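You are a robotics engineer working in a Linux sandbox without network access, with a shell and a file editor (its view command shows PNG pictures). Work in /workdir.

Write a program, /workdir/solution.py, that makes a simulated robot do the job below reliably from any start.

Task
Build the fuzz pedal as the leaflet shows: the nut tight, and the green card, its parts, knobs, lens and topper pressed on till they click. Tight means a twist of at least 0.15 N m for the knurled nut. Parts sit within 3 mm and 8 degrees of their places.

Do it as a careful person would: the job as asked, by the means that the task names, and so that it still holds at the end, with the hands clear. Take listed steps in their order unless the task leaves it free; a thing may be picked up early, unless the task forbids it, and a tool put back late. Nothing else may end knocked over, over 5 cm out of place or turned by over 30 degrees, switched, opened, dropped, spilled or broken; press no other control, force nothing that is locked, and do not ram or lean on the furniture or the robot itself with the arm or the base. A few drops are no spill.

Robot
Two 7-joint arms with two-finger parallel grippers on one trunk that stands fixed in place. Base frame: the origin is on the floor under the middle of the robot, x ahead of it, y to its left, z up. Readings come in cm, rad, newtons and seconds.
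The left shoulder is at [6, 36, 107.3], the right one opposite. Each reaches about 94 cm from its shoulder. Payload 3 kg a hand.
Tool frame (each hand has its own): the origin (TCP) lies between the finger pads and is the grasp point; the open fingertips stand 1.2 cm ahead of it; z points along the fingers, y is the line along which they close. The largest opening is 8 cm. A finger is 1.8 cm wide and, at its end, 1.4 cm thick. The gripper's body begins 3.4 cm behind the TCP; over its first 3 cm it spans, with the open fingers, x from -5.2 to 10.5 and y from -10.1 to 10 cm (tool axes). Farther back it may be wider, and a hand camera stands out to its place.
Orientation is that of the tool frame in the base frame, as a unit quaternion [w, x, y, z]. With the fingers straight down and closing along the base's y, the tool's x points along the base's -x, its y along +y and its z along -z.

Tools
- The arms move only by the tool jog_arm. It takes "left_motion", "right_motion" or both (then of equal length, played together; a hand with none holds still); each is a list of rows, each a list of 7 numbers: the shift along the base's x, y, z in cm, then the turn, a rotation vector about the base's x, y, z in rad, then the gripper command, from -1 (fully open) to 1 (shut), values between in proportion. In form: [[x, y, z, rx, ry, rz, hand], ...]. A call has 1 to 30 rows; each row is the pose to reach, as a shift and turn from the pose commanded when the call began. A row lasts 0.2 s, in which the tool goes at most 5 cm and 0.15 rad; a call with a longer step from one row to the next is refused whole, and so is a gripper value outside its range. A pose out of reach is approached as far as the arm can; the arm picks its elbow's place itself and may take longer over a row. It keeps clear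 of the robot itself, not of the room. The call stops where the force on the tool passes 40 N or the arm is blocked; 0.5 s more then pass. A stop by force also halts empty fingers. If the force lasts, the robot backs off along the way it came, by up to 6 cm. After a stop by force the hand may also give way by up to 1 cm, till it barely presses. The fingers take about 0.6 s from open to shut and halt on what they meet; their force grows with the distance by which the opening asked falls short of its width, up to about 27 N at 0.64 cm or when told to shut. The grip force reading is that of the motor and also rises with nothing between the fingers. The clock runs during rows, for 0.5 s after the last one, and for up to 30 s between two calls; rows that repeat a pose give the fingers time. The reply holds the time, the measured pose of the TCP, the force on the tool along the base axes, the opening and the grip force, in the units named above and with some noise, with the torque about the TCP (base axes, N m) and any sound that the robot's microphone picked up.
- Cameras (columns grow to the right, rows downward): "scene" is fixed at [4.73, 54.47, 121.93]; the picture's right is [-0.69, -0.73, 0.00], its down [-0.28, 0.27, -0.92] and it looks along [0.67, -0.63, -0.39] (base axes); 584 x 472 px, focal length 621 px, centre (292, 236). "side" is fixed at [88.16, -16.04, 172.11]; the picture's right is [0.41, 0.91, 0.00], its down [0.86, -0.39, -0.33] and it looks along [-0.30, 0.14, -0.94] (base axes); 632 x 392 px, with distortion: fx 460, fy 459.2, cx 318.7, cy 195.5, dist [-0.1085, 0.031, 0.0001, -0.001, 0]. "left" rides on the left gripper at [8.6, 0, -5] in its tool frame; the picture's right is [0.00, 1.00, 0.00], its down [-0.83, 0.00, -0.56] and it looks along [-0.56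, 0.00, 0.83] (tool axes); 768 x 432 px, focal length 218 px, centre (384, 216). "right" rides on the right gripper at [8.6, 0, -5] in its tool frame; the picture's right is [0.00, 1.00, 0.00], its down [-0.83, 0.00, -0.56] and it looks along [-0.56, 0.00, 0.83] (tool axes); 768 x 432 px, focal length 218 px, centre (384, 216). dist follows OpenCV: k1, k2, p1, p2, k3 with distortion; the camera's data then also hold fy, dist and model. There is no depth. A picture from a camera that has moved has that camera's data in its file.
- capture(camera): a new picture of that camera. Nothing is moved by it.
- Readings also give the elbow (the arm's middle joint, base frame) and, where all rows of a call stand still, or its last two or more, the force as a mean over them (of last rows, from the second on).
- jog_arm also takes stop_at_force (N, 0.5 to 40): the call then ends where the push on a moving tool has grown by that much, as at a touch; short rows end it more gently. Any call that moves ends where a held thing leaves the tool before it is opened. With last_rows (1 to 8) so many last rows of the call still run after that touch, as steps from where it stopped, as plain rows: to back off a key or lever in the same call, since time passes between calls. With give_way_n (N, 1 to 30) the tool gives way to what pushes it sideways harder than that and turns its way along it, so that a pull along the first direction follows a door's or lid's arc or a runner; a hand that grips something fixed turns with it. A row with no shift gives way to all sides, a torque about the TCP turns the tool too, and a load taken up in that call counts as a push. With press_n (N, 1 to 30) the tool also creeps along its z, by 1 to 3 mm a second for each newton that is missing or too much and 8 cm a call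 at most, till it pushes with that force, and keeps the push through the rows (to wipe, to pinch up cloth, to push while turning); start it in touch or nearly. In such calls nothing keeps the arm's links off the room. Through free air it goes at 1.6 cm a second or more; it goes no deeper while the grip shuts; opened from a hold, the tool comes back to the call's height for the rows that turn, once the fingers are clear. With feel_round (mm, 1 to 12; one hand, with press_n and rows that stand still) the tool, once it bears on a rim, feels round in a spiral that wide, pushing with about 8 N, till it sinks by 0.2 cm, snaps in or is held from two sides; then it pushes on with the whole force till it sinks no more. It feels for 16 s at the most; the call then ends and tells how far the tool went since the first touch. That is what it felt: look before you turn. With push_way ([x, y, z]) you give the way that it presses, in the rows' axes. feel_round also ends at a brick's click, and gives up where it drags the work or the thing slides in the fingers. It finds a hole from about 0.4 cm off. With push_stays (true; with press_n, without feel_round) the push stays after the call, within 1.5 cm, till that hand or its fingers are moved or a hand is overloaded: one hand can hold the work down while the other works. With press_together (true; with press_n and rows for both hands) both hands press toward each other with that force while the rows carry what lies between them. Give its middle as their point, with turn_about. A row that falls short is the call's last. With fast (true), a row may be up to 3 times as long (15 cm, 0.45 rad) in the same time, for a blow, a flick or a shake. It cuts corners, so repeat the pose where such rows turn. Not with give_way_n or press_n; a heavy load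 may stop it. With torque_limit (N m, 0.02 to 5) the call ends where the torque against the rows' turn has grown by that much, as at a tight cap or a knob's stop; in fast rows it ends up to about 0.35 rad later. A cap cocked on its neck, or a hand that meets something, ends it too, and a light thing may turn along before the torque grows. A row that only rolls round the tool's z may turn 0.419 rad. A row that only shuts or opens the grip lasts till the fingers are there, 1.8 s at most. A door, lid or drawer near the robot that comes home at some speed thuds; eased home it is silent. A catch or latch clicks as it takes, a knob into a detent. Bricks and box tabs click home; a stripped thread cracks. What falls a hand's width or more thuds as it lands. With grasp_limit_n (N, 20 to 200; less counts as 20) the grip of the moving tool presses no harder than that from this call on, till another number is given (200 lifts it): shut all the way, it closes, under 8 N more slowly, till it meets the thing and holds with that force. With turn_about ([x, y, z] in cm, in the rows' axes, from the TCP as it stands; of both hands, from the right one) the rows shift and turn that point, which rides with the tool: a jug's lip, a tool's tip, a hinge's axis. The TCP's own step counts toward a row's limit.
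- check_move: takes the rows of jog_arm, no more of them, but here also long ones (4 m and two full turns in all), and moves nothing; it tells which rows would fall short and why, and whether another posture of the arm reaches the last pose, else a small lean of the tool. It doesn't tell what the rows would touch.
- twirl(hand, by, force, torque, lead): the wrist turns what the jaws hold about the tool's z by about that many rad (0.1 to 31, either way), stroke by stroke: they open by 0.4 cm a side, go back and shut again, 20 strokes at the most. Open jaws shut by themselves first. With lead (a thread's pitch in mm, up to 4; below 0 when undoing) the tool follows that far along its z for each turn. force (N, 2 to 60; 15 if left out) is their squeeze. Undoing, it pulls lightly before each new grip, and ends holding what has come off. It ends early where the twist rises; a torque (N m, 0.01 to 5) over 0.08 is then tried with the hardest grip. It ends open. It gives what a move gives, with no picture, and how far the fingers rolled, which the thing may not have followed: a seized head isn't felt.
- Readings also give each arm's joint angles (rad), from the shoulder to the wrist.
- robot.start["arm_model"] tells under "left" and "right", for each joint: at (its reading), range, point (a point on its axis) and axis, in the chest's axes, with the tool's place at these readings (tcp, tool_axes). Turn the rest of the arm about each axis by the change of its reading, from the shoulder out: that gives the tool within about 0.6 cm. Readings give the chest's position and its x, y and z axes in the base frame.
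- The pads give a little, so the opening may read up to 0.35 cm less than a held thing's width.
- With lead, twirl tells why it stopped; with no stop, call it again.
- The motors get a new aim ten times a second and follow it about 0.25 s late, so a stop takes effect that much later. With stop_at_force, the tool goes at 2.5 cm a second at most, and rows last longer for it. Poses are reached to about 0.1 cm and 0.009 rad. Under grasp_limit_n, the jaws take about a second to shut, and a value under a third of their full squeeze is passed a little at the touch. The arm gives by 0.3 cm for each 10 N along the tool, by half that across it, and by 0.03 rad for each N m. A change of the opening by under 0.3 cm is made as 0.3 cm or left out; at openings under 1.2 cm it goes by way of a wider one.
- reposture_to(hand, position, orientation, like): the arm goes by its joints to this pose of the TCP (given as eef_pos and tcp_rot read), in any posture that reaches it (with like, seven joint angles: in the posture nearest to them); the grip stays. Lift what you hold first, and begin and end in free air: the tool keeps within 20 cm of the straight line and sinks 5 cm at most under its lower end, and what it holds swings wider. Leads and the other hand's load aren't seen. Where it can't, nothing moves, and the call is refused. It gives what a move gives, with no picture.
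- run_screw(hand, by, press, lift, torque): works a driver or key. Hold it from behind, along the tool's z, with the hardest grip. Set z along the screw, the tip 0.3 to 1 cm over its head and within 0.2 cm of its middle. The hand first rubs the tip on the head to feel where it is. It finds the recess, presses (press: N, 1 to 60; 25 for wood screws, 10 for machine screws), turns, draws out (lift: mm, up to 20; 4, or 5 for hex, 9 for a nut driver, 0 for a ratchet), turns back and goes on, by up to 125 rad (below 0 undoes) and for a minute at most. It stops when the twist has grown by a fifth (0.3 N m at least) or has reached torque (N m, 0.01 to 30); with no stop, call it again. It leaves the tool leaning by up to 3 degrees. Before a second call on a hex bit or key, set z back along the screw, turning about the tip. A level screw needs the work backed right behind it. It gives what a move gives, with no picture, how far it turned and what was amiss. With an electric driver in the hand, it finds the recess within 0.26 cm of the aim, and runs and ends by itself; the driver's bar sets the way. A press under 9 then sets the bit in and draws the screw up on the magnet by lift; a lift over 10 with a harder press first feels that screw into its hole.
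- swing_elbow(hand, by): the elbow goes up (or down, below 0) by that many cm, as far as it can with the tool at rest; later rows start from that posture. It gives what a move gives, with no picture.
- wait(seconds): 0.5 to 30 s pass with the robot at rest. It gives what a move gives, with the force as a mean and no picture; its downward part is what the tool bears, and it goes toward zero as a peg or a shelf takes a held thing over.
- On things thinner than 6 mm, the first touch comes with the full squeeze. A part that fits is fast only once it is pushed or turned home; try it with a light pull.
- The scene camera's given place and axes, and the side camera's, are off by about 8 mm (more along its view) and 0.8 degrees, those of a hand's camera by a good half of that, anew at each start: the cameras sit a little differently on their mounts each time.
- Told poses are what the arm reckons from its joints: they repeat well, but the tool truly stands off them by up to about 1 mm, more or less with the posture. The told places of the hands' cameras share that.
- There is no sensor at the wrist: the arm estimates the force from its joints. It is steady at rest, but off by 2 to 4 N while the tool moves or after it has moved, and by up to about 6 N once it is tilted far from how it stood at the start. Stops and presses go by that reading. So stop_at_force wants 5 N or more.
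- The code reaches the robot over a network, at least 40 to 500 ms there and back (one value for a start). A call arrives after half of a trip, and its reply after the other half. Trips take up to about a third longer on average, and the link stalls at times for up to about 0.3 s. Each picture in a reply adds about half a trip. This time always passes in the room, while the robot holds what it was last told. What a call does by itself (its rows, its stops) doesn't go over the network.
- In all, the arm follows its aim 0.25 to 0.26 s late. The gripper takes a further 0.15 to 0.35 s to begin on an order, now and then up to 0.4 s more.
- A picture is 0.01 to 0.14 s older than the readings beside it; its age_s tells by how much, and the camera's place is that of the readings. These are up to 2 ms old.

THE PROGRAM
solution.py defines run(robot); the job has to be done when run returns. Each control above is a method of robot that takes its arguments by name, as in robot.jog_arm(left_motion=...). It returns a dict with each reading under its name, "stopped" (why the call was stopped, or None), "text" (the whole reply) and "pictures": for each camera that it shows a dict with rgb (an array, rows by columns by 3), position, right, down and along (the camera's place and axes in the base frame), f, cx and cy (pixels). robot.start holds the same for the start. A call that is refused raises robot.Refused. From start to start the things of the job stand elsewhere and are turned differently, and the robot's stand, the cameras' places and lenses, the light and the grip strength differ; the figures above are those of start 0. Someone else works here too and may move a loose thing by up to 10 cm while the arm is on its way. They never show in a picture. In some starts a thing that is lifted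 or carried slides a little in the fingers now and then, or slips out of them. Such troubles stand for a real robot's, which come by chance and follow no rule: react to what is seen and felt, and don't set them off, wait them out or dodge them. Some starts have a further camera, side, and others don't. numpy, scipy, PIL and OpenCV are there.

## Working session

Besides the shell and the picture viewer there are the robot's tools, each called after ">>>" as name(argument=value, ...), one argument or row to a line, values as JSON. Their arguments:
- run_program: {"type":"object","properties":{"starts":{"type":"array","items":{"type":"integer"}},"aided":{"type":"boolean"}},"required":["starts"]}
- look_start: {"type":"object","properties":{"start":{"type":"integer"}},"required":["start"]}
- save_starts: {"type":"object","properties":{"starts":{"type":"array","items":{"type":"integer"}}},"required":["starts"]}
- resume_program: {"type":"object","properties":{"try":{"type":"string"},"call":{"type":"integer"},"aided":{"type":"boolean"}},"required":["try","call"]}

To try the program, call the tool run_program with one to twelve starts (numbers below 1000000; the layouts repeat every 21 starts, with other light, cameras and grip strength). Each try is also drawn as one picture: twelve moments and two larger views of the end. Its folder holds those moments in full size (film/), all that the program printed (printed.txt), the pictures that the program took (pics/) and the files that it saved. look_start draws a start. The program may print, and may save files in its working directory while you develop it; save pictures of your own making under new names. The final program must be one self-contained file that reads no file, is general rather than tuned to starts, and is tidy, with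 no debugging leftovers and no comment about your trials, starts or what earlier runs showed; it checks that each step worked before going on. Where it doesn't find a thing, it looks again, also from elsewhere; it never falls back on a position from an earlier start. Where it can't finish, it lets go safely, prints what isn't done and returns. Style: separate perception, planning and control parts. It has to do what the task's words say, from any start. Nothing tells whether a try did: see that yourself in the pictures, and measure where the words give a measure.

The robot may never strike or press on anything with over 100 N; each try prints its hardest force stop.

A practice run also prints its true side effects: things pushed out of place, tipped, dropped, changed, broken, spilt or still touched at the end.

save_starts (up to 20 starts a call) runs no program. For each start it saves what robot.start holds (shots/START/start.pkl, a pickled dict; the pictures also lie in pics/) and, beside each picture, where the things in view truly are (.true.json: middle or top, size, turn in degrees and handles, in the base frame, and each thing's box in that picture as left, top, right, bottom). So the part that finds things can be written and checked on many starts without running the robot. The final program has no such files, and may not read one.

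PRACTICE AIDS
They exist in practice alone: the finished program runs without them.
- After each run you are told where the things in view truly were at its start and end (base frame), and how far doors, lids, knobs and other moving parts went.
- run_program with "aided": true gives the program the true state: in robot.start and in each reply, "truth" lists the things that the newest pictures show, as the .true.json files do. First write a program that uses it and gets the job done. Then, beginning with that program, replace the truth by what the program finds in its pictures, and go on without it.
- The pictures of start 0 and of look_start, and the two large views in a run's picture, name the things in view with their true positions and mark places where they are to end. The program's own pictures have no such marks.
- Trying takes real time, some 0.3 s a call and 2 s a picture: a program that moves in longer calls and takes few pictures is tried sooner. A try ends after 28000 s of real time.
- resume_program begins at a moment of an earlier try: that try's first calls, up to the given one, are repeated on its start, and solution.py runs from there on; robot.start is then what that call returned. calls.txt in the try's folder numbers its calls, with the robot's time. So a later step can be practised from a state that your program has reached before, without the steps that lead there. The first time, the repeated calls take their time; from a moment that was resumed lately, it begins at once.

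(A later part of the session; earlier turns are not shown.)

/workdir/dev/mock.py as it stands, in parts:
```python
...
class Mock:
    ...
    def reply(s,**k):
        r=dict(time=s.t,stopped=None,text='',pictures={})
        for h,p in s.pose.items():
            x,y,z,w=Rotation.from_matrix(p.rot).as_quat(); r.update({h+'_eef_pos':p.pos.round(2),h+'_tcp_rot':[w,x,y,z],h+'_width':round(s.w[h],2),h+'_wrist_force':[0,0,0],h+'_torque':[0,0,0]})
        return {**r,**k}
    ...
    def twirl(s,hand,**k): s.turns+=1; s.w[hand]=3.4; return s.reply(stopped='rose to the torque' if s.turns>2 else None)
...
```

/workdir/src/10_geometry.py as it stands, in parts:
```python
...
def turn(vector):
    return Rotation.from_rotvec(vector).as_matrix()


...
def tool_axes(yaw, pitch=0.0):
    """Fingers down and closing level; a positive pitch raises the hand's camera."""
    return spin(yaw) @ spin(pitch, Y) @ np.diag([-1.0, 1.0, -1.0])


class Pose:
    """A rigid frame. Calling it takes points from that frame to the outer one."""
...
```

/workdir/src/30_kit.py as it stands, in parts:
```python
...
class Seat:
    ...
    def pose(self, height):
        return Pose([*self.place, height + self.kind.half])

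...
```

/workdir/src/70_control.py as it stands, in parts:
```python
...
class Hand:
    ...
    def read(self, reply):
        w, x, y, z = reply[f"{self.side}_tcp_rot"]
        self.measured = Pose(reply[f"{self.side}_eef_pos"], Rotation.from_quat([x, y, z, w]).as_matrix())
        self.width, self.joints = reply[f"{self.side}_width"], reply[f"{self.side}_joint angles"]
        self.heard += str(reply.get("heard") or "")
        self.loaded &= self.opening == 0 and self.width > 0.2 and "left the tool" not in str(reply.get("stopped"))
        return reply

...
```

```bash
cd /workdir; cat src/70_control.py; cat dev/trace.py dev/mock.py dev/build.py dev/sum.py
```

```text
# ---------------------------------------------------------------------------
# Control
# ---------------------------------------------------------------------------

EASY_POSTURE = [0.3, -0.2, 0.0, 2.2, 0.0, 1.1, 0.3]


class Mishap(Exception):
    """A move did not go as planned; the step can be tried again."""


class Unfinished(Exception):
    """The job cannot go on."""


class Hand:
    """One arm, steered by aims. It keeps track of the pose last commanded, since all rows count from that."""

    def __init__(self, robot, side):
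        self.robot, self.side, self.camera = robot, side, Camera()
        self.opening, self.heard, self.loaded = 8.0, "", False
        self.read(robot.start)
        self.stay(0.0)

    def read(self, reply):
        w, x, y, z = reply[f"{self.side}_tcp_rot"]
        self.measured = Pose(reply[f"{self.side}_eef_pos"], Rotation.from_quat([x, y, z, w]).as_matrix())
        self.width, self.joints = reply[f"{self.side}_width"], reply[f"{self.side}_joint angles"]
        self.heard += str(reply.get("heard") or "")
        self.loaded &= self.opening == 0 and self.width > 0.2 and "left the tool" not in str(reply.get("stopped"))
        return reply

    def stay(self, about_yaw):
        """Takes the hand to be commanded to where it stands."""
        self.commanded, rot = self.measured, self.measured.rot
        yaw = about_yaw + wrap(heading(rot[:, 1]) - 90 - about_yaw)
        self.aim = np.array([*self.measured.pos, yaw, np.degrees(np.arcsin(rot[2, 0]))])

    def rows(self, aims):
        rows, last = [], np.zeros(3)
        for aim in aims:
            short = Rotation.from_matrix(tool_axes(*aim[3:]) @ self.commanded.rot.T).as_rotvec()
            long = short * (1 - 2 * np.pi / max(np.linalg.norm(short), 1e-9))
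            last = long if short.any() and np.linalg.norm(long - last) < np.linalg.norm(short - last) else short
            rows.append([*(aim[:3] - self.commanded.pos).tolist(), *last.tolist(), 1 - float(self.opening) / 4])
        return {f"{self.side}_motion": rows}

    def reaches(self, way):
        return "fall short" not in self.robot.check_move(**self.rows(steps_along([self.aim, *way], 100, 45)[:30]))["text"]

    def follow(self, aims, rows=22, **options):
        """Runs through some aims, a row each. Returns why the arm was stopped, if it was."""
        for first in range(0, len(aims), rows):
            part = aims[first:first + rows]
            reply = self.read(self.robot.jog_arm(**self.rows(part), **options))
            stopped = reply["stopped"]
            if "out of reach" in reply["text"] and np.linalg.norm(self.measured.pos - part[-1][:3]) > 0.25:
                stopped = stopped or "the arm fell short"
            if stopped:
                nearest = min(part, key=lambda aim: degrees_apart(tool_axes(*aim[3:]), self.measured.rot))
                self.stay(nearest[3])
                return stopped
            self.aim, self.commanded = np.array(part[-1]), tool_pose(part[-1])
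        return None

    def travel(self, way, pace=4.2):
        """Goes through free air, coming to rest at each corner of the way."""
        aims = [aim for a, b in zip([self.aim, *way], way) for aim in steps_along([a, b], pace, 7.5) + [b]]
        if stopped := self.follow(aims + aims[-1:]):
            raise Mishap(stopped)
        if np.linalg.norm(self.measured.pos - self.commanded.pos) > 0.12:
            self.commanded = Pose(self.measured.pos, self.commanded.rot)
        if degrees_apart(self.measured.rot, self.commanded.rot) > 0.8:
            self.commanded = Pose(self.commanded.pos, self.measured.rot)

    def creep(self, aim, pace, force):
        """Goes straight to an aim in short rows, unless a push grows to a force first. Returns whether one did."""
        sent, rot = self.commanded, tool_axes(*aim[3:])
        pace = max(pace, np.linalg.norm(aim[:3] - self.aim[:3]) / 28)
        stopped = self.follow(steps_along([self.aim, aim], pace, 5.0) + [aim], 30, stop_at_force=force)
        if stopped and "as was asked" in stopped and degrees_apart(sent.rot, rot) < 0.1:
            self.aim = np.array([*aim[:2], self.measured.pos[2], *aim[3:]])
            self.commanded = tool_pose(self.aim)
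        return bool(stopped)

    def hold_still(self, rows, **options):
        motion = [[0.0] * 6 + [1 - float(self.opening) / 4]] * rows
        return self.read(self.robot.jog_arm(**{f"{self.side}_motion": motion}, **options))

    def open_to(self, opening):
        self.opening = opening
        self.hold_still(3)

    def feel_round(self, reach):
        """Presses a held part down lightly, feeling round for its way in."""
        self.hold_still(6, press_n=8, feel_round=reach, push_way=[0, 0, -1])
        self.stay(self.aim[3])

    def twirl(self, degrees, torque):
        """Turns a nut down its thread by one stroke. Returns whether the twist has risen to the torque."""
        reply = self.read(self.robot.twirl(hand=self.side, by=float(np.radians(degrees)), force=25, torque=torque, lead=1.0))
        self.stay(self.aim[3] - degrees / 2)
        return "rose to the torque" in str(reply["stopped"])

    def unwind(self, aim):
        """Goes by the joints to a level aim at no yaw, with the elbow straight above the arm's line."""
        with suppress(self.robot.Refused):
            self.read(self.robot.reposture_to(hand=self.side, position=aim[:3].tolist(), orientation=[0, 0, 1, 0],
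                                              like=EASY_POSTURE))
            self.stay(0.0)

    def look(self):
        return View(self.robot.capture(camera=self.side)["pictures"][self.side], self.camera, self.measured, self.width)
import time as _time, pickle as _pickle, traceback as _tb
_S=dict(t=0,truth={},job=None,n=0,views=[])
_print=print
def _log(*a):
    with open('trace.txt','a') as f: _print(f"[{_S['n']}]",*a,file=f)
def print(*a):
    _log(*[_short(str(x)) for x in a])
    if not str(a[0]).startswith('Trying'): _print(*a,flush=True)
def _m(p): b=_S['job'].bench; return '('+','.join(f'{v:.2f}' for v in (b.pedal.local(p[:3]) if b else p[:3]))+')'
def _aim(a): return _m(a)+f'y{a[3]:.0f}p{a[4]:.0f}'
def _th(t): return f'{t.kind.name} {_m(t.pose.pos)} yaw{t.pose.yaw:.0f} t{t.pose.tilt:.0f} s{t.score:.2f}'
def _true(kind,pos):
    T=[t for t in _S['truth'] if kind.name.split()[-1] in t['name']]
    if not T: return ''
    t=min(T,key=lambda t:np.linalg.norm(np.array(t['centre'])[:2]-pos[:2]))
    return f" TRUE d{(np.array(t['centre'])-pos).round(1).tolist()} y{wrap(t['yaw']+90):.0f} t{t['tilt']}"
import re as _re
def _short(s):
    s=_re.sub(r'stopped in row \d+ \(\w+ hand\): ','',s).split('; the commanded')[0]
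    return {'the force on the tool changed by as much as was asked':'touch','it sank and bears again, or is held from two sides':'sank/held'}.get(s,s[:90])
class _Robot:
    def __init__(s,r): s._r=r; s.start=r.start; s.Refused=r.Refused
    def __getattr__(s,name):
        f=getattr(s._r,name)
        def call(**k):
            r=f(**k); _S['n']+=1; _S['t']=r.get('time',_S['t'])
            if name=='capture' and r.get('truth') is not None: _S['truth']=r['truth']
            side=k.get('hand') or ('left' if 'left_motion' in k else 'right')
            if name=='jog_arm': _S['q']=r.get(side+'_joint angles',r.get(side+'_joint_angles',[0]))
            if name=='twirl': _S['tw']=_S.get('tw',0)+1
            if name=='check_move':
                if 'fall short' in r['text']: _log('   short',r['text'].split('(',1)[1][:70])
            elif name!='capture' and (r.get('stopped') or r.get('heard') or 'feel_round' in k or 'out of reach' in r['text'] ) and not (name=='jog_arm' and k.get('stop_at_force',0)>15 and 'asked' in str(r.get('stopped'))):
                x=[l for l in r['text'].split('\n') if 'since the first' in l or 'rolled' in l or 'out of reach' in l]
                _log('   ',name[:3],'feel' if 'feel_round' in k else k.get('stop_at_force',''),_m(np.array(r[side+'_eef_pos'])),'F',np.round(r[side+'_wrist_force']).tolist(),f"w{r[side+'_width']}",r.get('heard') or '',
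                     _short(str(r.get('stopped'))),[l.split(':')[-1] for l in x] or '', f"stroke {_S['tw']}" if name=='twirl' else '', np.round(_S['q'],1).tolist() if 'blocked' in str(r.get('stopped')) or '40 N' in str(r.get('stopped')) else '')
            return r
        return call
def _wrap(owner,name,after=None,before=None):
    f=owner[name] if isinstance(owner,dict) else getattr(owner,name)
    def g(*a,**k):
        if before: before(*a,**k)
        r=f(*a,**k)
        if after: after(r,*a,**k)
        return r
    owner.__setitem__(name,g) if isinstance(owner,dict) else setattr(owner,name,g)
def _save(job,tag):
    b=job.bench; P=lambda p:(p.pos,p.rot); L=lambda ts:[(t.kind.name,P(t.pose),t.score) for t in ts]
    _pickle.dump(dict(mat=P(b.mat),pedal=P(b.pedal),loose=L(b.loose),fitted=L(b.fitted),side=job.hand.side,n=_S['n'],
        hands={s:(P(h.camera.mount),h.camera.gain,h.aim,P(h.commanded),h.opening) for s,h in job.hands.items()}),open(f'state_{tag}.pkl','wb'))
def _restore(job,f):
    d=_pickle.load(open(f,'rb')); b=job.bench=Bench(Pose(*d['mat'])); b.pedal=Pose(*d['pedal'])
    b.loose,b.fitted=([Thing(KINDS[n],Pose(*p),s) for n,p,s in d[k]] for k in('loose','fitted')); job.hand=job.hands[d['side']]
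    for s,(m,g,a,c,o) in d['hands'].items():
        h=job.hands[s]; h.camera.mount,h.camera.gain,h.aim,h.commanded,h.opening=Pose(*m),g,a,Pose(*c),o
def _looked(v,h): _S['views'].append((_S['n'],h.side,v.opening,(v.hand.pos,v.hand.rot),_S['truth'])); v.n=_S['n']; _pickle.dump(_S['views'],open('views.pkl','wb'))
_wrap(Hand,'look',_looked)
_wrap(Job,'__init__',lambda r,j,*a:_S.update(job=j))
_wrap(Job,'survey',lambda r,j:_log('mat',j.bench.mat.pos.round(2),f'{j.bench.mat.yaw:.2f}','pedal',j.bench.pedal.pos.round(2),f'{j.bench.pedal.yaw:.2f}','missing',[k.name for k in KINDS.values() if j.bench.missing(k)],'low',[_th(t) for t in j.bench.loose if t.score<.25]))
_wrap(Job,'install',before=lambda j,s:(_log('=====',len(j.bench.fitted),s.kind.name,f'cpu{_time.process_time():.0f}',j.hand.side[0],np.round(_S['q'],1).tolist()),_save(j,len(j.bench.fitted))))
_wrap(Job,'inspect',lambda r,j,t,s:_log(' see' if r else ' NOT',_th(t),f'v{len(t.views)}',_true(t.kind,t.pose.pos)))
_wrap(Job,'sweep',before=lambda j,*a:_log(' sweep',*a))
def _appr(r,j,t,s):
    m=r[0]; g=m.grip; _log(' FIT' if m.seat else ' MAT',m.side[0],f'c{m.cost:.1f} d{g.depth:.2f} p{g.price:.1f} w{g.width:.2f}',_aim(m.pick),'>',_aim(m.put),_true(t.kind,t.pose.pos))
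_wrap(Job,'approach',_appr)
def _load(h,kind,held,view):
    p,met=fit(kind.shape, view.hand @ held, [view], (0.2, 0.01, 0.2, 0, 0, 0), (4, 3, 2, 2), view.hand.rot)
    _log(f'  load{" SLID"+str((h.pos-held.pos).round(2)) if h is not held else ""} d{((view.hand.inverse()@p).pos-held.pos).round(2).tolist()} m{met:.2f} w{view.opening}',_true(kind,(view.hand@held).pos))
_wrap(globals(),'measure_load',_load)
_wrap(Job,'straighten',lambda r,j,h:_log('  ->',np.round(h.joints,1).tolist()),lambda j,h:_log('  straighten',h.side,np.round(h.joints,1).tolist()))
_wrap(Job,'push',lambda r,j,h,f:_log(f'  push {f} proud {r:.2f}',j.hand.heard))
_wrap(globals(),'still_there',lambda r,t,v:r or _log('  hover doubt',_true(t.kind,t.pose.pos)))
_wrap(Job,'let_go',before=lambda j,g,o:_log('  let go',_m((j.hand.measured@g.held).pos-g.thing.kind.half*Z)))
_run=run
def run(robot):
    try: _run(_Robot(robot))
    except Exception: _log(_tb.format_exc()[-1500:])
    _log('END',f'cpu{_time.process_time():.0f} t{_S["t"]:.0f} mem{__import__("resource").getrusage(0).ru_maxrss//1024}')
# crude stand-in for the robot: flat-shaded pictures, parts that stick in the grip. Only for catching coding errors.
import sys,os; os.makedirs('/workdir/tmp/mock',exist_ok=True); os.chdir('/workdir/tmp/mock')
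exec(open('/workdir/dev/t_plan.py').read().split("def show")[0])
_B=bench_of([f for f in RUNS if f[-10:-8]==sys.argv[1]][0]); _L=[(t.kind.name,t.pose.pos,t.pose.rot) for t in _B.loose]; _M=(_B.pedal.pos,_B.pedal.rot)
exec(compile(open('/workdir/solution.py').read(),'solution.py','exec'))
COL=dict(red=(200,30,30),orange=(220,110,30),yellow=(220,190,30),green=(30,140,60),blue=(30,70,120),black=(35,35,35),light=(215,215,210))
class Mock:
    class Refused(Exception): pass
    def __init__(s):
        s.mat=Pose(*_M); s.things=[Thing(KINDS[n],Pose(p,r)) for n,p,r in _L]; s.t=0; s.held=None; s.rng=np.random.default_rng(0); s.turns=0
        s.pose={k:Pose(p,tool_axes(0)) for k,p in(('left',(60,11,107)),('right',(45,-30,100)))}; s.w=dict(left=8.,right=8.); s.start=s.reply()
    def reply(s,**k):
        r=dict(time=s.t,stopped=None,text='',pictures={})
        for h,p in s.pose.items():
            x,y,z,w=Rotation.from_matrix(p.rot).as_quat(); r.update({h+'_eef_pos':p.pos.round(2),h+'_tcp_rot':[w,x,y,z],h+'_width':round(s.w[h],2),h+'_wrist_force':[0,0,0],h+'_torque':[0,0,0]})
        return {**r,**k}
    def check_move(s,**k): return s.reply(text='every row is in reach')
    def twirl(s,hand,**k): s.turns+=1; s.w[hand]=3.4; return s.reply(stopped='rose to the torque' if s.turns>2 else None)
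    def jog_arm(s,left_motion=None,right_motion=None,**k):
        h='left' if left_motion else 'right'; rows=np.array(left_motion or right_motion); p0=s.pose[h]; assert len(rows)<=30; s.t+=.2*len(rows)+.5; out={}
        for r in rows:
            p=Pose(p0.pos+r[:3],turn(r[3:6])@p0.rot); assert np.linalg.norm(p.pos-s.pose[h].pos)<5 and degrees_apart(p.rot,s.pose[h].rot)<8.6,'step'; s.pose[h]=p
            w=4*(1-r[6]); assert 0<=w<=8
            if s.held: s.held[0].pose=p@s.held[1]
            if s.held and w>0:
                t=s.held[0]; s.held=None; q=s.mat.local(t.pose.pos); rot=levelled(t.kind,t.pose.rot); z=76-(t.kind.skin@rot[2]).min()
                for seat in SEATS:
                    if seat.kind is t.kind and np.linalg.norm(q[:2]-seat.place)<.3: z=76+seat.rest+t.kind.half
                t.pose=Pose([*t.pose.pos[:2],z],rot)
            if w==0 and not s.held and s.w[h]>0 and len(rows)==3:
                t=min(s.things,key=lambda t:np.linalg.norm(t.pose.pos-p(.6*Z)))
                if np.linalg.norm(t.pose.pos-p(.6*Z))<1.6: s.held=t,p.inverse()@t.pose; s.w[h]=np.ptp(t.kind.skin@s.held[1].rot[1])-.08
            if not s.held: s.w[h]=w
            if s.held and 'stop_at_force' not in k and s.rng.random()<float(os.environ.get('SLIP',0)):
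                t=s.held[0]; s.held=None; s.w[h]=0; rot=levelled(t.kind,t.pose.rot); t.pose=Pose([*t.pose.pos[:2],76-(t.kind.skin@rot[2]).min()],rot); print('MOCK slip'); return s.reply(stopped='slipped')
        if k.get('stop_at_force',0)>=19: out['heard']='snap' if s.rng.random()<.8 else ''
        return s.reply(**out)
    def capture(s,camera):
        e=s.pose[camera]@CAMERA_MOUNT; a=np.full((432,768,3),185,np.uint8); F=[]
        def P(x): q=e.local(x); return ((q[:,:2]/np.maximum(q[:,2:],.3)*218+[383.5,215.5])*16).astype(np.int32)
        for i,(sh,po,col) in enumerate([(MAT,s.mat,(70,100,150)),(NEST,s.mat,(120,100,70))]+[(t.kind.shape,t.pose,COL[t.kind.tint]) for t in s.things]):
            for j,c in enumerate(sh.corners):
                w=po(c); F.append((-99+i if i<2 and j==0 else w[:,2].max(),w,col if j==0 else (200,200,200)))
            if i>1:
                for tint,pr in s.things[i-2].kind.probes.items():
                    if tint not in(s.things[i-2].kind.tint,'navy'): F+=[(po(sh.corners[0])[:,2].max()+.01,po(q[:3]+.16*np.vstack([np.eye(3),-np.eye(3)])*(1-abs(q[3:]))),COL[tint]) for q in pr if (po.rot@q[3:])@(e.pos-po(q[:3]))>0]
        for _,w,col in sorted(F,key=lambda f:f[0]):
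            n=len(w)//2
            if len(w)>40 or np.ptp(w[:,1])>30:
                if np.ptp(w[:,1])>30:
                    for y in range(-33,33,3):
                        for x in range(-3,4):
                            q=s.mat(lifted(rectangle(3,3,3*x,y+1.5),0))
                            if e.local(q)[:,2].min()>.5: cv2.fillConvexPoly(a,P(q),col,cv2.LINE_8,4)
                    continue
            if e.local(w)[:,2].min()<.5: continue
            cv2.fillConvexPoly(a,cv2.convexHull(P(w)),tuple(int(c*.72) for c in col) if len(w)>6 else col,cv2.LINE_AA,4)
            if len(w)>6: cv2.fillConvexPoly(a,cv2.convexHull(P(min(w[:n],w[n:],key=lambda q:np.linalg.norm(q.mean(0)-e.pos)))),col,cv2.LINE_AA,4)
        for u,v in [*[x for ed in FINGER_EDGES*[1,-1,1] for x in both_fingers(ed,s.w[camera])],BODY_EDGE]:
            q=P(s.pose[camera](np.array([u,v]))); cv2.line(a,q[0].tolist(),q[1].tolist(),(20,20,20),1,cv2.LINE_AA,4)
        return dict(pictures={camera:dict(rgb=a,position=e.pos,right=e.rot[:,0],down=e.rot[:,1],along=e.rot[:,2],f=218,cx=384,cy=216)})
def calibrate_mount(*a): return 1
def refine_mount(*a): pass
run(Mock())
import glob,sys,re
parts=[open(f).read().strip('\n') for f in sorted(glob.glob('/workdir/src/*.py'))]
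s='\n\n\n'.join(parts)+'\n'
if len(sys.argv)>1: s+='\n'+''.join(open('/workdir/dev/%s.py'%n).read() for n in sys.argv[1:])
open('/workdir/solution.py','w').write(s); compile(s,'solution.py','exec'); print(s.count('\n'),'lines')
import sys,glob,re,collections
for d in sorted(glob.glob(f'/workdir/runs/{sys.argv[1]}_start*'),key=lambda d:int(d.split('start')[-1])):
    try: L=open(d+'/trace.txt').read().split('\n')
    except OSError: print(d,'no trace'); continue
    out=[];cur='survey';ev=[];mv=''
    def flush():
        if ev or len(mv)>3: out.append(f"{cur}[{mv}]:"+'; '.join(f'{k}' + (f' x{n}' if n>1 else '') for k,n in collections.Counter(ev).items()))
    for l in L:
        m=re.match(r'\[(\d+)\] (.*)',l)
        if not m: continue
        n,t=m.groups()
        if t.startswith('====='): flush(); cur=''.join(t.split()[1:3])+'@'+n; ev=[];mv=''
        elif t.startswith('mat '):
            x=t.split('missing')[1]
            if x.strip()!='[] low []': ev.append('missing'+re.sub(r' yaw\S+ t\S+','',x))
        elif t.startswith(' FIT'): mv+='F'
        elif t.startswith(' MAT'): mv+='m'
        elif t.startswith('Trying'): ev.append(t[14:60].replace('the ',''))
        elif t.startswith(' NOT'): ev.append('NOT')
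        elif t.startswith(' sweep') and cur!='survey': ev.append('sweep')
        elif 'feel' in t[:16]: ev.append('feel')
        elif t.strip().startswith('short'): ev.append('short')
        elif t.strip().startswith('load') and 'TRUE' in t:
            e=eval(t.split('TRUE d')[1].split(' y')[0]); big='card' in cur
            if max(abs(x) for x in e[:2 if big else 3])>0.25: ev.append(f'SLIDE{e}@{n}')
        elif t.startswith(('Stopped','Traceback')): ev.append('**'+t[:60])
        elif t.startswith('END'): end=t+' n'+n
    flush(); print(d.split('_')[-1],'OK' if any('is built' in l for l in L) else 'FAIL',end[4:],'|',' | '.join(out))
```

```bash
cd /workdir; cat src/80_job.py
```

```text
# ---------------------------------------------------------------------------
# The job
# ---------------------------------------------------------------------------

OVERVIEW = {"left": np.array([50.0, 18, 104, 0, 0]), "right": np.array([50.0, -22, 104, 0, 0])}
PARKING = {"left": np.array([42.0, 52, 102, 0, 0]), "right": np.array([42.0, -52, 102, 0, 0])}
SURVEY_ROWS = {"left": (38, 26, 14), "right": (-3, -16, -29)}
SURE, LIKELY = 0.3, 0.18
HOVER = 3.5
ELBOW_DRIFT = 0.8  # rad, at the third joint
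NUT_TORQUE, NUT_STROKE = 0.25, 110  # the stroke keeps the fingers off the lamp


class Job:
    """Works through the seats with one arm over the bench at a time."""

    def __init__(self, robot):
        self.hands = {side: Hand(robot, side) for side in SHOULDERS}
        self.hand, self.bench, self.under_way = self.hands["left"], None, None

    # Getting about

    def withdraw(self, hand, goal):
        if np.abs(hand.aim - goal).max() > 1:
            hand.travel(Room(self.bench).route(hand.aim, goal, hand.opening) if self.bench and hand.aim[2] < 100 else [goal])

    def straighten(self, hand):
        """The elbow drifts sideways from move to move; this sets it right, high above the bench."""
        with suppress(Mishap):
            self.withdraw(hand, OVERVIEW[hand.side])
        if hand.aim[2] > 98:
            hand.unwind(OVERVIEW[hand.side])

    def park(self, hand):
        if abs(hand.joints[2]) > ELBOW_DRIFT:
            self.straighten(hand)
        self.withdraw(hand, PARKING[hand.side])

    def use(self, side):
        """Makes an arm the working one, with the other out of its way."""
        if self.hand.side != side:
            self.park(self.hand)
            self.hand = self.hands[side]
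        if abs(self.hand.joints[2]) > ELBOW_DRIFT:
            self.straighten(self.hand)
        return self.hand

    def go(self, room, options, opening):
        """Takes a hand to the first of some aims, each given with its arm, that it can reach."""
        for side, aim in options[:15]:
            hand = self.use(side)
            way = room.route(hand.aim, aim, max(opening, hand.opening))
            if hand.reaches(way):
                if opening != hand.opening and hand.aim[2] < way[0][2] - 0.5:
                    hand.travel(way[:1])
                hand.opening = opening
                hand.travel(way)
                return aim
        raise Mishap("no arm reaches there")

    # Looking

    def sweep(self, side, yaw=0, pitch=20, height=17):
        """Pictures of one arm's half of the bench."""
        views, room = [], Room(self.bench)
        for x, opening, rows in ((-8, 8.0, SURVEY_ROWS[side]), (3, 3.0, SURVEY_ROWS[side][::-1])):
            for y in rows:
                eye, options = self.bench.mat([x, y, height]), []
                for back in range(0, 20, 2):
                    aim = np.array([*(eye - tool_axes(yaw, pitch) @ CAMERA_MOUNT.pos - back * X), yaw, pitch])
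                    if strain(side, aim) < 0.9 and room.floors(aim, opening)[0] < aim[2] - 0.5:
                        options.append((side, aim))
                if options:
                    self.go(room, options, opening)
                    views.append(self.hand.look())
        return views

    def survey(self):
        """Finds the mat, learns how the hand cameras sit, and takes stock of the kit."""
        views = {}
        for side, hand in self.hands.items():
            hand.travel([OVERVIEW[side]])
        for side, hand in self.hands.items():
            views[side] = [hand.look()]
            balance_colours(hand.camera, views[side])
        mat, score = find_mat(views["left"] + views["right"])
        if score < 0.1:
            raise Unfinished("the mat is not in sight")
        self.park(self.hands["right"])
        self.bench = bench = Bench(mat)
        bench.loose = [Thing(KINDS["cover"], mat @ Pose([0, y, 4])) for y in (10, 19)]  # keeps the hands high for now
        close = {side: self.sweep(side) for side in SHOULDERS}
        bench.loose = []
        for side, hand in self.hands.items():
            calibrate_mount(hand.camera, views[side] + close[side])
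            balance_colours(hand.camera, views[side] + close[side])
        both = [view.renewed() for view in close["left"] + close["right"]]
        bench.mat = bench.pedal = fit(MAT, mat, both, (1, 1, 0, 0, 0, 2), (12, 8, 5, 3, 2))[0]
        bench.locate_pedal(both)
        bench.take_stock(both, [KINDS["card"], KINDS["cover"]])
        for side, hand in self.hands.items():
            refine_mount(hand.camera, [view.renewed() for view in views[side] + close[side]], bench.solids())
        both = [view.renewed() for view in both]
        bench.locate_pedal(both)
        bench.take_stock(both, KINDS.values())

    def look_at(self, thing, height=10.5):
        """Adds a picture of a part, or of where it was, from a new side."""
        self.go(*plan_looks(self.bench, thing, thing.views, self.hand, height), 8.0)
        thing.views.append(self.hand.look())

    def inspect(self, thing, seat):
        """Looks at a part from close by, from more sides while in doubt. Returns whether it is there."""
        at_pedal = np.linalg.norm(self.bench.pedal.local(thing.pose.pos)[:2]) < 8
        thing.views = []
        for count in (1, 2, 3):
            self.look_at(thing)
            if at_pedal and count == 1:
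                continue
            seen = self.bench.recognise(thing, thing.views, seat)
            if seen.score > SURE or count > 1 and seen.score < 0:
                break
        if seen.score > LIKELY:
            thing.pose = seen.pose
        thing.score = seen.score
        if at_pedal:
            self.bench.locate_pedal(thing.views, 0.15)
        return seen.score > LIKELY

    def searches(self, kind, lost):
        """Sets of views in which to seek a part: round where it was lost, then of the whole bench from more sides."""
        sides = sorted(SHOULDERS, key=lambda side: side != self.hand.side)
        if lost:
            yield lost.views
            self.look_at(lost, 17)
            yield lost.views
        for yaw, pitch, height in ((0, 20, 17), (50, 15, 13), (-50, 15, 13)):
            for side in sides:
                yield self.sweep(side, yaw, pitch, height)

    def find(self, seat, thing):
        """A loose part for a seat, freshly seen: the given one if it is still there."""
        kind, bench, refuted = seat.kind, self.bench, []

        def nearest():
            return min((t for t in bench.loose if t.kind is kind), default=None,
                       key=lambda t: np.linalg.norm(t.pose.pos - bench.pedal.pos) - 40 * min(t.score, SURE))

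        thing = thing if thing in bench.loose else nearest()
        if thing and self.inspect(thing, seat):
            return thing
        if thing:
            bench.loose.remove(thing)
            refuted.append(thing)
        for stage, views in enumerate(self.searches(kind, thing)):
            for _ in range(3):
                bench.take_stock(views, [kind], 0.15 if thing and stage < 2 else 0.0, refuted)
                other = nearest()
                if not other or thing and stage == 0 and bench.missing(kind):
                    break
                if self.inspect(other, seat):
                    return other
                bench.loose.remove(other)
                refuted.append(other)
        raise Unfinished(f"no {kind.name} is to be found")

    # Handling

    def approach(self, thing, seat):
        """Plans a move, brings the hand over the part and corrects the move by a last look."""
        for first in (True, False, False, False):
            planner = Planner(self.bench, thing, seat, self.hand.side)
            untried = (move for move in planner.moves() if not any(move.resembles(old) for old in thing.failures))
            move = next((move for move in islice(untried, 40) if self.can_make(move, planner.room)), None)
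            if not move:
                thing.failures.clear()
                raise Mishap(f"the {thing.kind.name} cannot be taken where it lies")
            self.go(Room(self.bench), [(move.side, raised(move.pick, HOVER + thing.kind.half))], move.grip.opening)
            view = self.hand.look()
            if not still_there(thing, view):
                if not first:  # it was seen again just now, so it is this picture that misleads
                    return move, planner
                if not self.inspect(thing, seat):
                    raise Mishap(f"the {thing.kind.name} is no longer there")
                continue
            thing.views = thing.views[-2:] + [view]
            seen = self.bench.recognise(thing, thing.views, seat)
            change, thing.pose = seen.pose @ thing.pose.inverse(), seen.pose
            corrected = np.array([*change(move.pick[:3])[:2], move.pick[2], move.pick[3] + change.yaw, move.pick[4]])
            if np.linalg.norm(change(move.pick[:3]) - move.pick[:3]) < 0.2 and degrees_apart(change.rot, np.eye(3)) < 10:
                move.pick = corrected
                return move, planner
        raise Mishap(f"the pictures of the {thing.kind.name} disagree")

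    def can_make(self, move, room):
        hand, over = self.use(move.side), raised(move.pick, HOVER)
        return hand.reaches(room.route(hand.aim, over, 8)[1:] + [move.pick, over, raised(move.put, HOVER), move.put])

    def advance(self, thing, seat):
        """Makes one move with a part: on to its seat, or to where and how it is easier to take."""
        move, planner = self.approach(thing, seat)
        hand, grip, kind = self.hand, move.grip, thing.kind
        thing.failures.append(move)
        hand.travel([raised(move.pick, hand.aim[2] - move.pick[2])])
        if hand.creep(move.pick, 0.25, 8) and hand.aim[2] > move.pick[2] + 0.15:
            raise Mishap(f"the fingers met something beside the {kind.name}")
        hand.open_to(0.0)
        hand.loaded = True
        if not (grip.width - 0.35 if move.seat else min(kind.size) / 2) < hand.width < grip.width + 0.3:
            hand.open_to(grip.opening)
            raise Mishap(f"the fingers missed the {kind.name}")
        hand.heard, thing.sank, thing.clicked, self.under_way = "", False, False, move
        self.carry(grip, planner.room, raised(move.put, 1.5 + (seat.entry - seat.release if move.seat else 0)))
        if move.seat:
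            self.insert(move, planner)
        else:
            self.set_down(grip, move.put)
            thing.pose = move.outcome
        thing.failures.remove(move)

    def carry(self, grip, room, aim):
        hand, thing = self.hand, grip.thing
        try:
            hand.travel(room.route(hand.aim, aim, grip.width, grip.held(thing.kind.skin)), 3.0)
            if not hand.loaded:
                raise Mishap(f"the {thing.kind.name} slipped out")
        finally:
            thing.pose = hand.measured @ grip.held

    def set_down(self, grip, aim):
        self.hand.creep(aim, 0.15, 9)
        self.let_go(grip, grip.release + 0.4)

    def let_go(self, grip, opening):
        hand = self.hand
        grip.thing.pose = hand.measured @ grip.held
        hand.open_to(min(max(opening, hand.width + 0.5), 8))
        hand.travel([raised(hand.aim, 1.0 + 2 * grip.thing.kind.half)], 1.0)

    def insert(self, move, planner):
        """Lowers the held part on to its seat, feeling for the way in where it does not sink at once."""
        hand, grip, seat, thing = self.hand, move.grip, move.seat, move.grip.thing
        view = hand.look()
        grip.held = measure_load(thing.kind, grip.held, view)
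        self.bench.locate_pedal([view], 0.1)
        target = self.bench.pedal @ seat.pose(seat.release)
        put = grip.putting(target.pos, move.put[3] + target.yaw - planner.pedal.yaw, move.put[4])
        hand.travel([raised(put, seat.entry - seat.release + 0.4)], 0.6)
        hand.creep(raised(put, -0.5), 0.12, 7)
        before, slack = np.inf, seat.slack
        while hand.loaded and slack < (proud := hand.measured.pos[2] - put[2]) < before - 0.1:
            hand.feel_round(seat.feel)
            before, slack = proud, max(slack, 0.25)
        if not hand.loaded or hand.measured.pos[2] - put[2] > slack:
            raise Mishap(f"the {thing.kind.name} did not sink on to its seat")
        self.let_go(grip, grip.release)
        thing.sank, thing.clicked = True, "snap" in hand.heard

    def fingertips_over(self, thing, seat):
        """Brings the fingertips over a seated part. Returns the aim at which they would touch it once it is home."""
        options = [(side, raised(aim, 0.7)) for side, aim in plan_presses(self.bench, thing, seat, self.hand)]
        return raised(self.go(Room(self.bench), options, thing.kind.press[1]), -0.7)

    def push(self, home, force):
        """Pushes down with a force and draws back. Returns how far the part stands proud."""
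        self.hand.creep(raised(home, -0.2 - 0.04 * force), 0.07, force)
        proud = self.hand.measured.pos[2] - home[2]
        self.hand.travel([raised(home, 0.7)], 0.5)
        return proud

    def press(self, thing, seat):
        """Pushes a seated part home with the fingertips. Returns whether it clicked."""
        home = self.fingertips_over(thing, seat)
        self.hand.heard = ""
        for force in (20, 27, 33):
            proud = self.push(home, force)
            if "snap" in self.hand.heard:
                return True
            if force > 20 and proud < 0.12:
                break
        if thing.kind.blank and proud < 0.17:  # it went down without a catch, so it is upside down
            thing.pose = Pose(thing.pose.pos, thing.pose.rot @ spin(180, X))
        return False

    def tighten(self, thing, seat):
        """Runs the nut down its thread until the twist has risen twice, and feels whether it is down."""
        middle, sweep = self.bench.pedal([*seat.place, seat.home + 0.15 + FINGERTIP]), np.array([0, 0, 0, NUT_STROKE, 0])
        options = [(cost + strain(side, aim - sweep) + 0.5 * (side != self.hand.side), side, raised(aim, 1.6))
                   for side in SHOULDERS for yaw in (NUT_STROKE / 2, NUT_STROKE / 2 + 180)
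                   for aim, cost in windings(side, np.array([*middle, self.bench.pedal.yaw + yaw, 0]))]
        options = [option[1:] for option in sorted(options, key=lambda option: option[0]) if option[0] < np.inf]
        start = raised(self.go(Room(self.bench), options, thing.kind.size[0] + 1.0), -1.6)
        if self.hand.creep(start, 0.2, 9):
            raise Mishap("the fingers met something beside the nut")
        rises = 0
        for _ in range(27):
            rises += self.hand.twirl(NUT_STROKE, NUT_TORQUE)
            self.hand.travel([start], 1.0)
            if rises == 2:
                break
        return self.push(self.fingertips_over(thing, seat), 7) < 0.18 and rises == 2

    def install(self, seat):
        """Brings a part to its seat and makes it fast, looking at it before and after each move."""
        bench, thing, doubted, threaded = self.bench, None, False, False
        for _ in range(24):
            try:
                if not threaded:  # lifting a nut that has been turned would lift the pedal
                    thing = self.find(seat, thing)
                    if doubted or not seat.holds(bench.pedal.inverse() @ thing.pose):
                        doubted = False
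                        self.advance(thing, seat)
                        continue
                threaded = seat.kind.name == "nut"
                if self.tighten(thing, seat) if threaded else seat.home is None or thing.clicked or self.press(thing, seat):
                    bench.loose.remove(thing)
                    bench.fitted.append(Thing(seat.kind, seat.pose(seat.home or seat.rest)))
                    return
                doubted = True
            except Mishap as mishap:
                print(f"Trying again: {mishap}.")
                self.recover()
        raise Unfinished(f"the {seat.kind.name} would not go on")

    def recover(self):
        """Puts whatever the hand holds back where it was taken, and lifts the hand clear."""
        hand, move = self.hand, self.under_way
        if hand.loaded:
            try:
                self.carry(move.grip, Room(self.bench, move.grip.thing), raised(move.pick, 1.5))
                self.set_down(move.grip, move.pick)
            except Mishap:
                if hand.loaded:
                    self.set_down(move.grip, raised(hand.aim, TABLE_Z - hand.aim[2]))
        hand.follow(steps_along([hand.aim, raised(hand.aim, 4.0)], 1.0, 5))


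def run(robot):
    job, done = Job(robot), 0
    try:
        job.survey()
        for seat in SEATS:
            job.install(seat)
            done += 1
        print("The pedal is built.")
    except (Unfinished, Mishap, robot.Refused) as problem:
        print(f"Stopped: {problem}. Not done: {', '.join(seat.kind.name for seat in SEATS[done:])}.")
        job.recover()
    with suppress(Mishap):
        job.park(job.hand)
```

```bash
cd /workdir; python3 - <<'E'
s=open('dev/mock.py').read()
s=s.replace("h+'_torque':[0,0,0]})","h+'_torque':[0,0,0],h+'_joint angles':[0,0,s.q[h],0,0,0,0]})")
s=s.replace("s.w=dict(left=8.,right=8.);","s.w=dict(left=8.,right=8.); s.q=dict(left=0.,right=0.);")
s=s.replace("    def twirl(s,hand,**k): s.turns+=1; s.w[hand]=3.4; return s.reply(stopped='rose to the torque' if s.turns>2 else None)\n",
"""    def twirl(s,hand,by,**k):
        s.turns+=1; s.w[hand]=3.9; p=s.pose[hand]; s.pose[hand]=Pose(p.pos,turn(-by*Z)@p.rot); return s.reply(stopped='rose to the torque' if s.turns>2 else None)
    def reposture_to(s,hand,position,**k): s.pose[hand]=Pose(position,tool_axes(0)); s.q[hand]=0.; return s.reply()
""")
s=s.replace("s.t+=.2*len(rows)+.5;","s.t+=.2*len(rows)+.5; s.q[h]+=.01;")
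open('dev/mock.py','w').write(s)
E
rm -f tmp/mock/trace.txt; python3 dev/build.py trace; time timeout 560 python3 dev/mock.py 42; tail -30 tmp/mock/trace.txt
```

```text
1995 lines
Stopped: no lens is to be found. Not done: lens.
[589]  FIT r c0.2 d0.79 p0.0 w2.20 (-7.31,-25.20,1.32)y30p0 > (-4.20,-0.00,6.81)y30p0 
[594]   load d[0.17, -0.0, -0.07] m0.71 w2.13 
[596]   let go (-4.20,-0.00,5.00)
[604]  see topper (-4.19,-0.03,6.06) yaw1 t1 s1.09 v2 
[608]   push 20 proud -1.00 
[609]     jog 27 (-4.20,0.00,6.26) F [0, 0, 0] w0.0 snap None   
[610]   push 27 proud -1.28 snap
[610] ===== 16 lens cpu62 r [0.0, 0.0, 0.8, 0.0, 0.0, 0.0, 0.0]
[610]   straighten right [0.0, 0.0, 0.8, 0.0, 0.0, 0.0, 0.0]
[612]   -> [0.0, 0.0, 0.0, 0.0, 0.0, 0.0, 0.0]
[615]  see lens (-2.93,-29.94,0.53) yaw-0 t0 s0.71 v1 
[620]  FIT r c0.2 d0.82 p0.0 w1.29 (-2.93,-29.95,1.32)y30p0 > (-1.00,-0.00,5.41)y30p0 
[625]   load SLID[ 0.29  0.   -0.16] d[0.05, 0.0, 0.03] m0.57 w1.22 
[627]   let go (-1.00,0.00,3.60)
[636]  see lens (-0.91,0.12,5.36) yaw1 t1 s0.40 v2 
[640]   hover doubt 
[646]  see lens (-0.90,0.12,5.40) yaw-0 t1 s0.48 v2 
[650]   hover doubt 
[650]  FIT r c0.2 d0.82 p0.0 w1.29 (-0.90,0.12,6.10)y30p0 > (-1.00,-0.00,5.32)y30p0 
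[655]   load SLID[ 0.31 -0.    0.43] d[0.02, 0.0, 0.02] m0.15 w1.22 
[657]   let go (-1.00,-0.00,3.60)
[666]  NOT lens (-1.03,0.02,4.12) yaw-0 t1 s-0.23 v2 
[671]  sweep right 0 20 17
[690]  sweep left 0 20 17
[709]  sweep right 50 15 13
[728]  sweep left 50 15 13
[747]  sweep right -50 15 13
[766]  sweep left -50 15 13
[785] Stopped: no lens is to be found. Not done: lens.
[787] END cpu68 t1111 mem414
real	1m5.047s
user	1m7.254s
sys	0m0.632s
```

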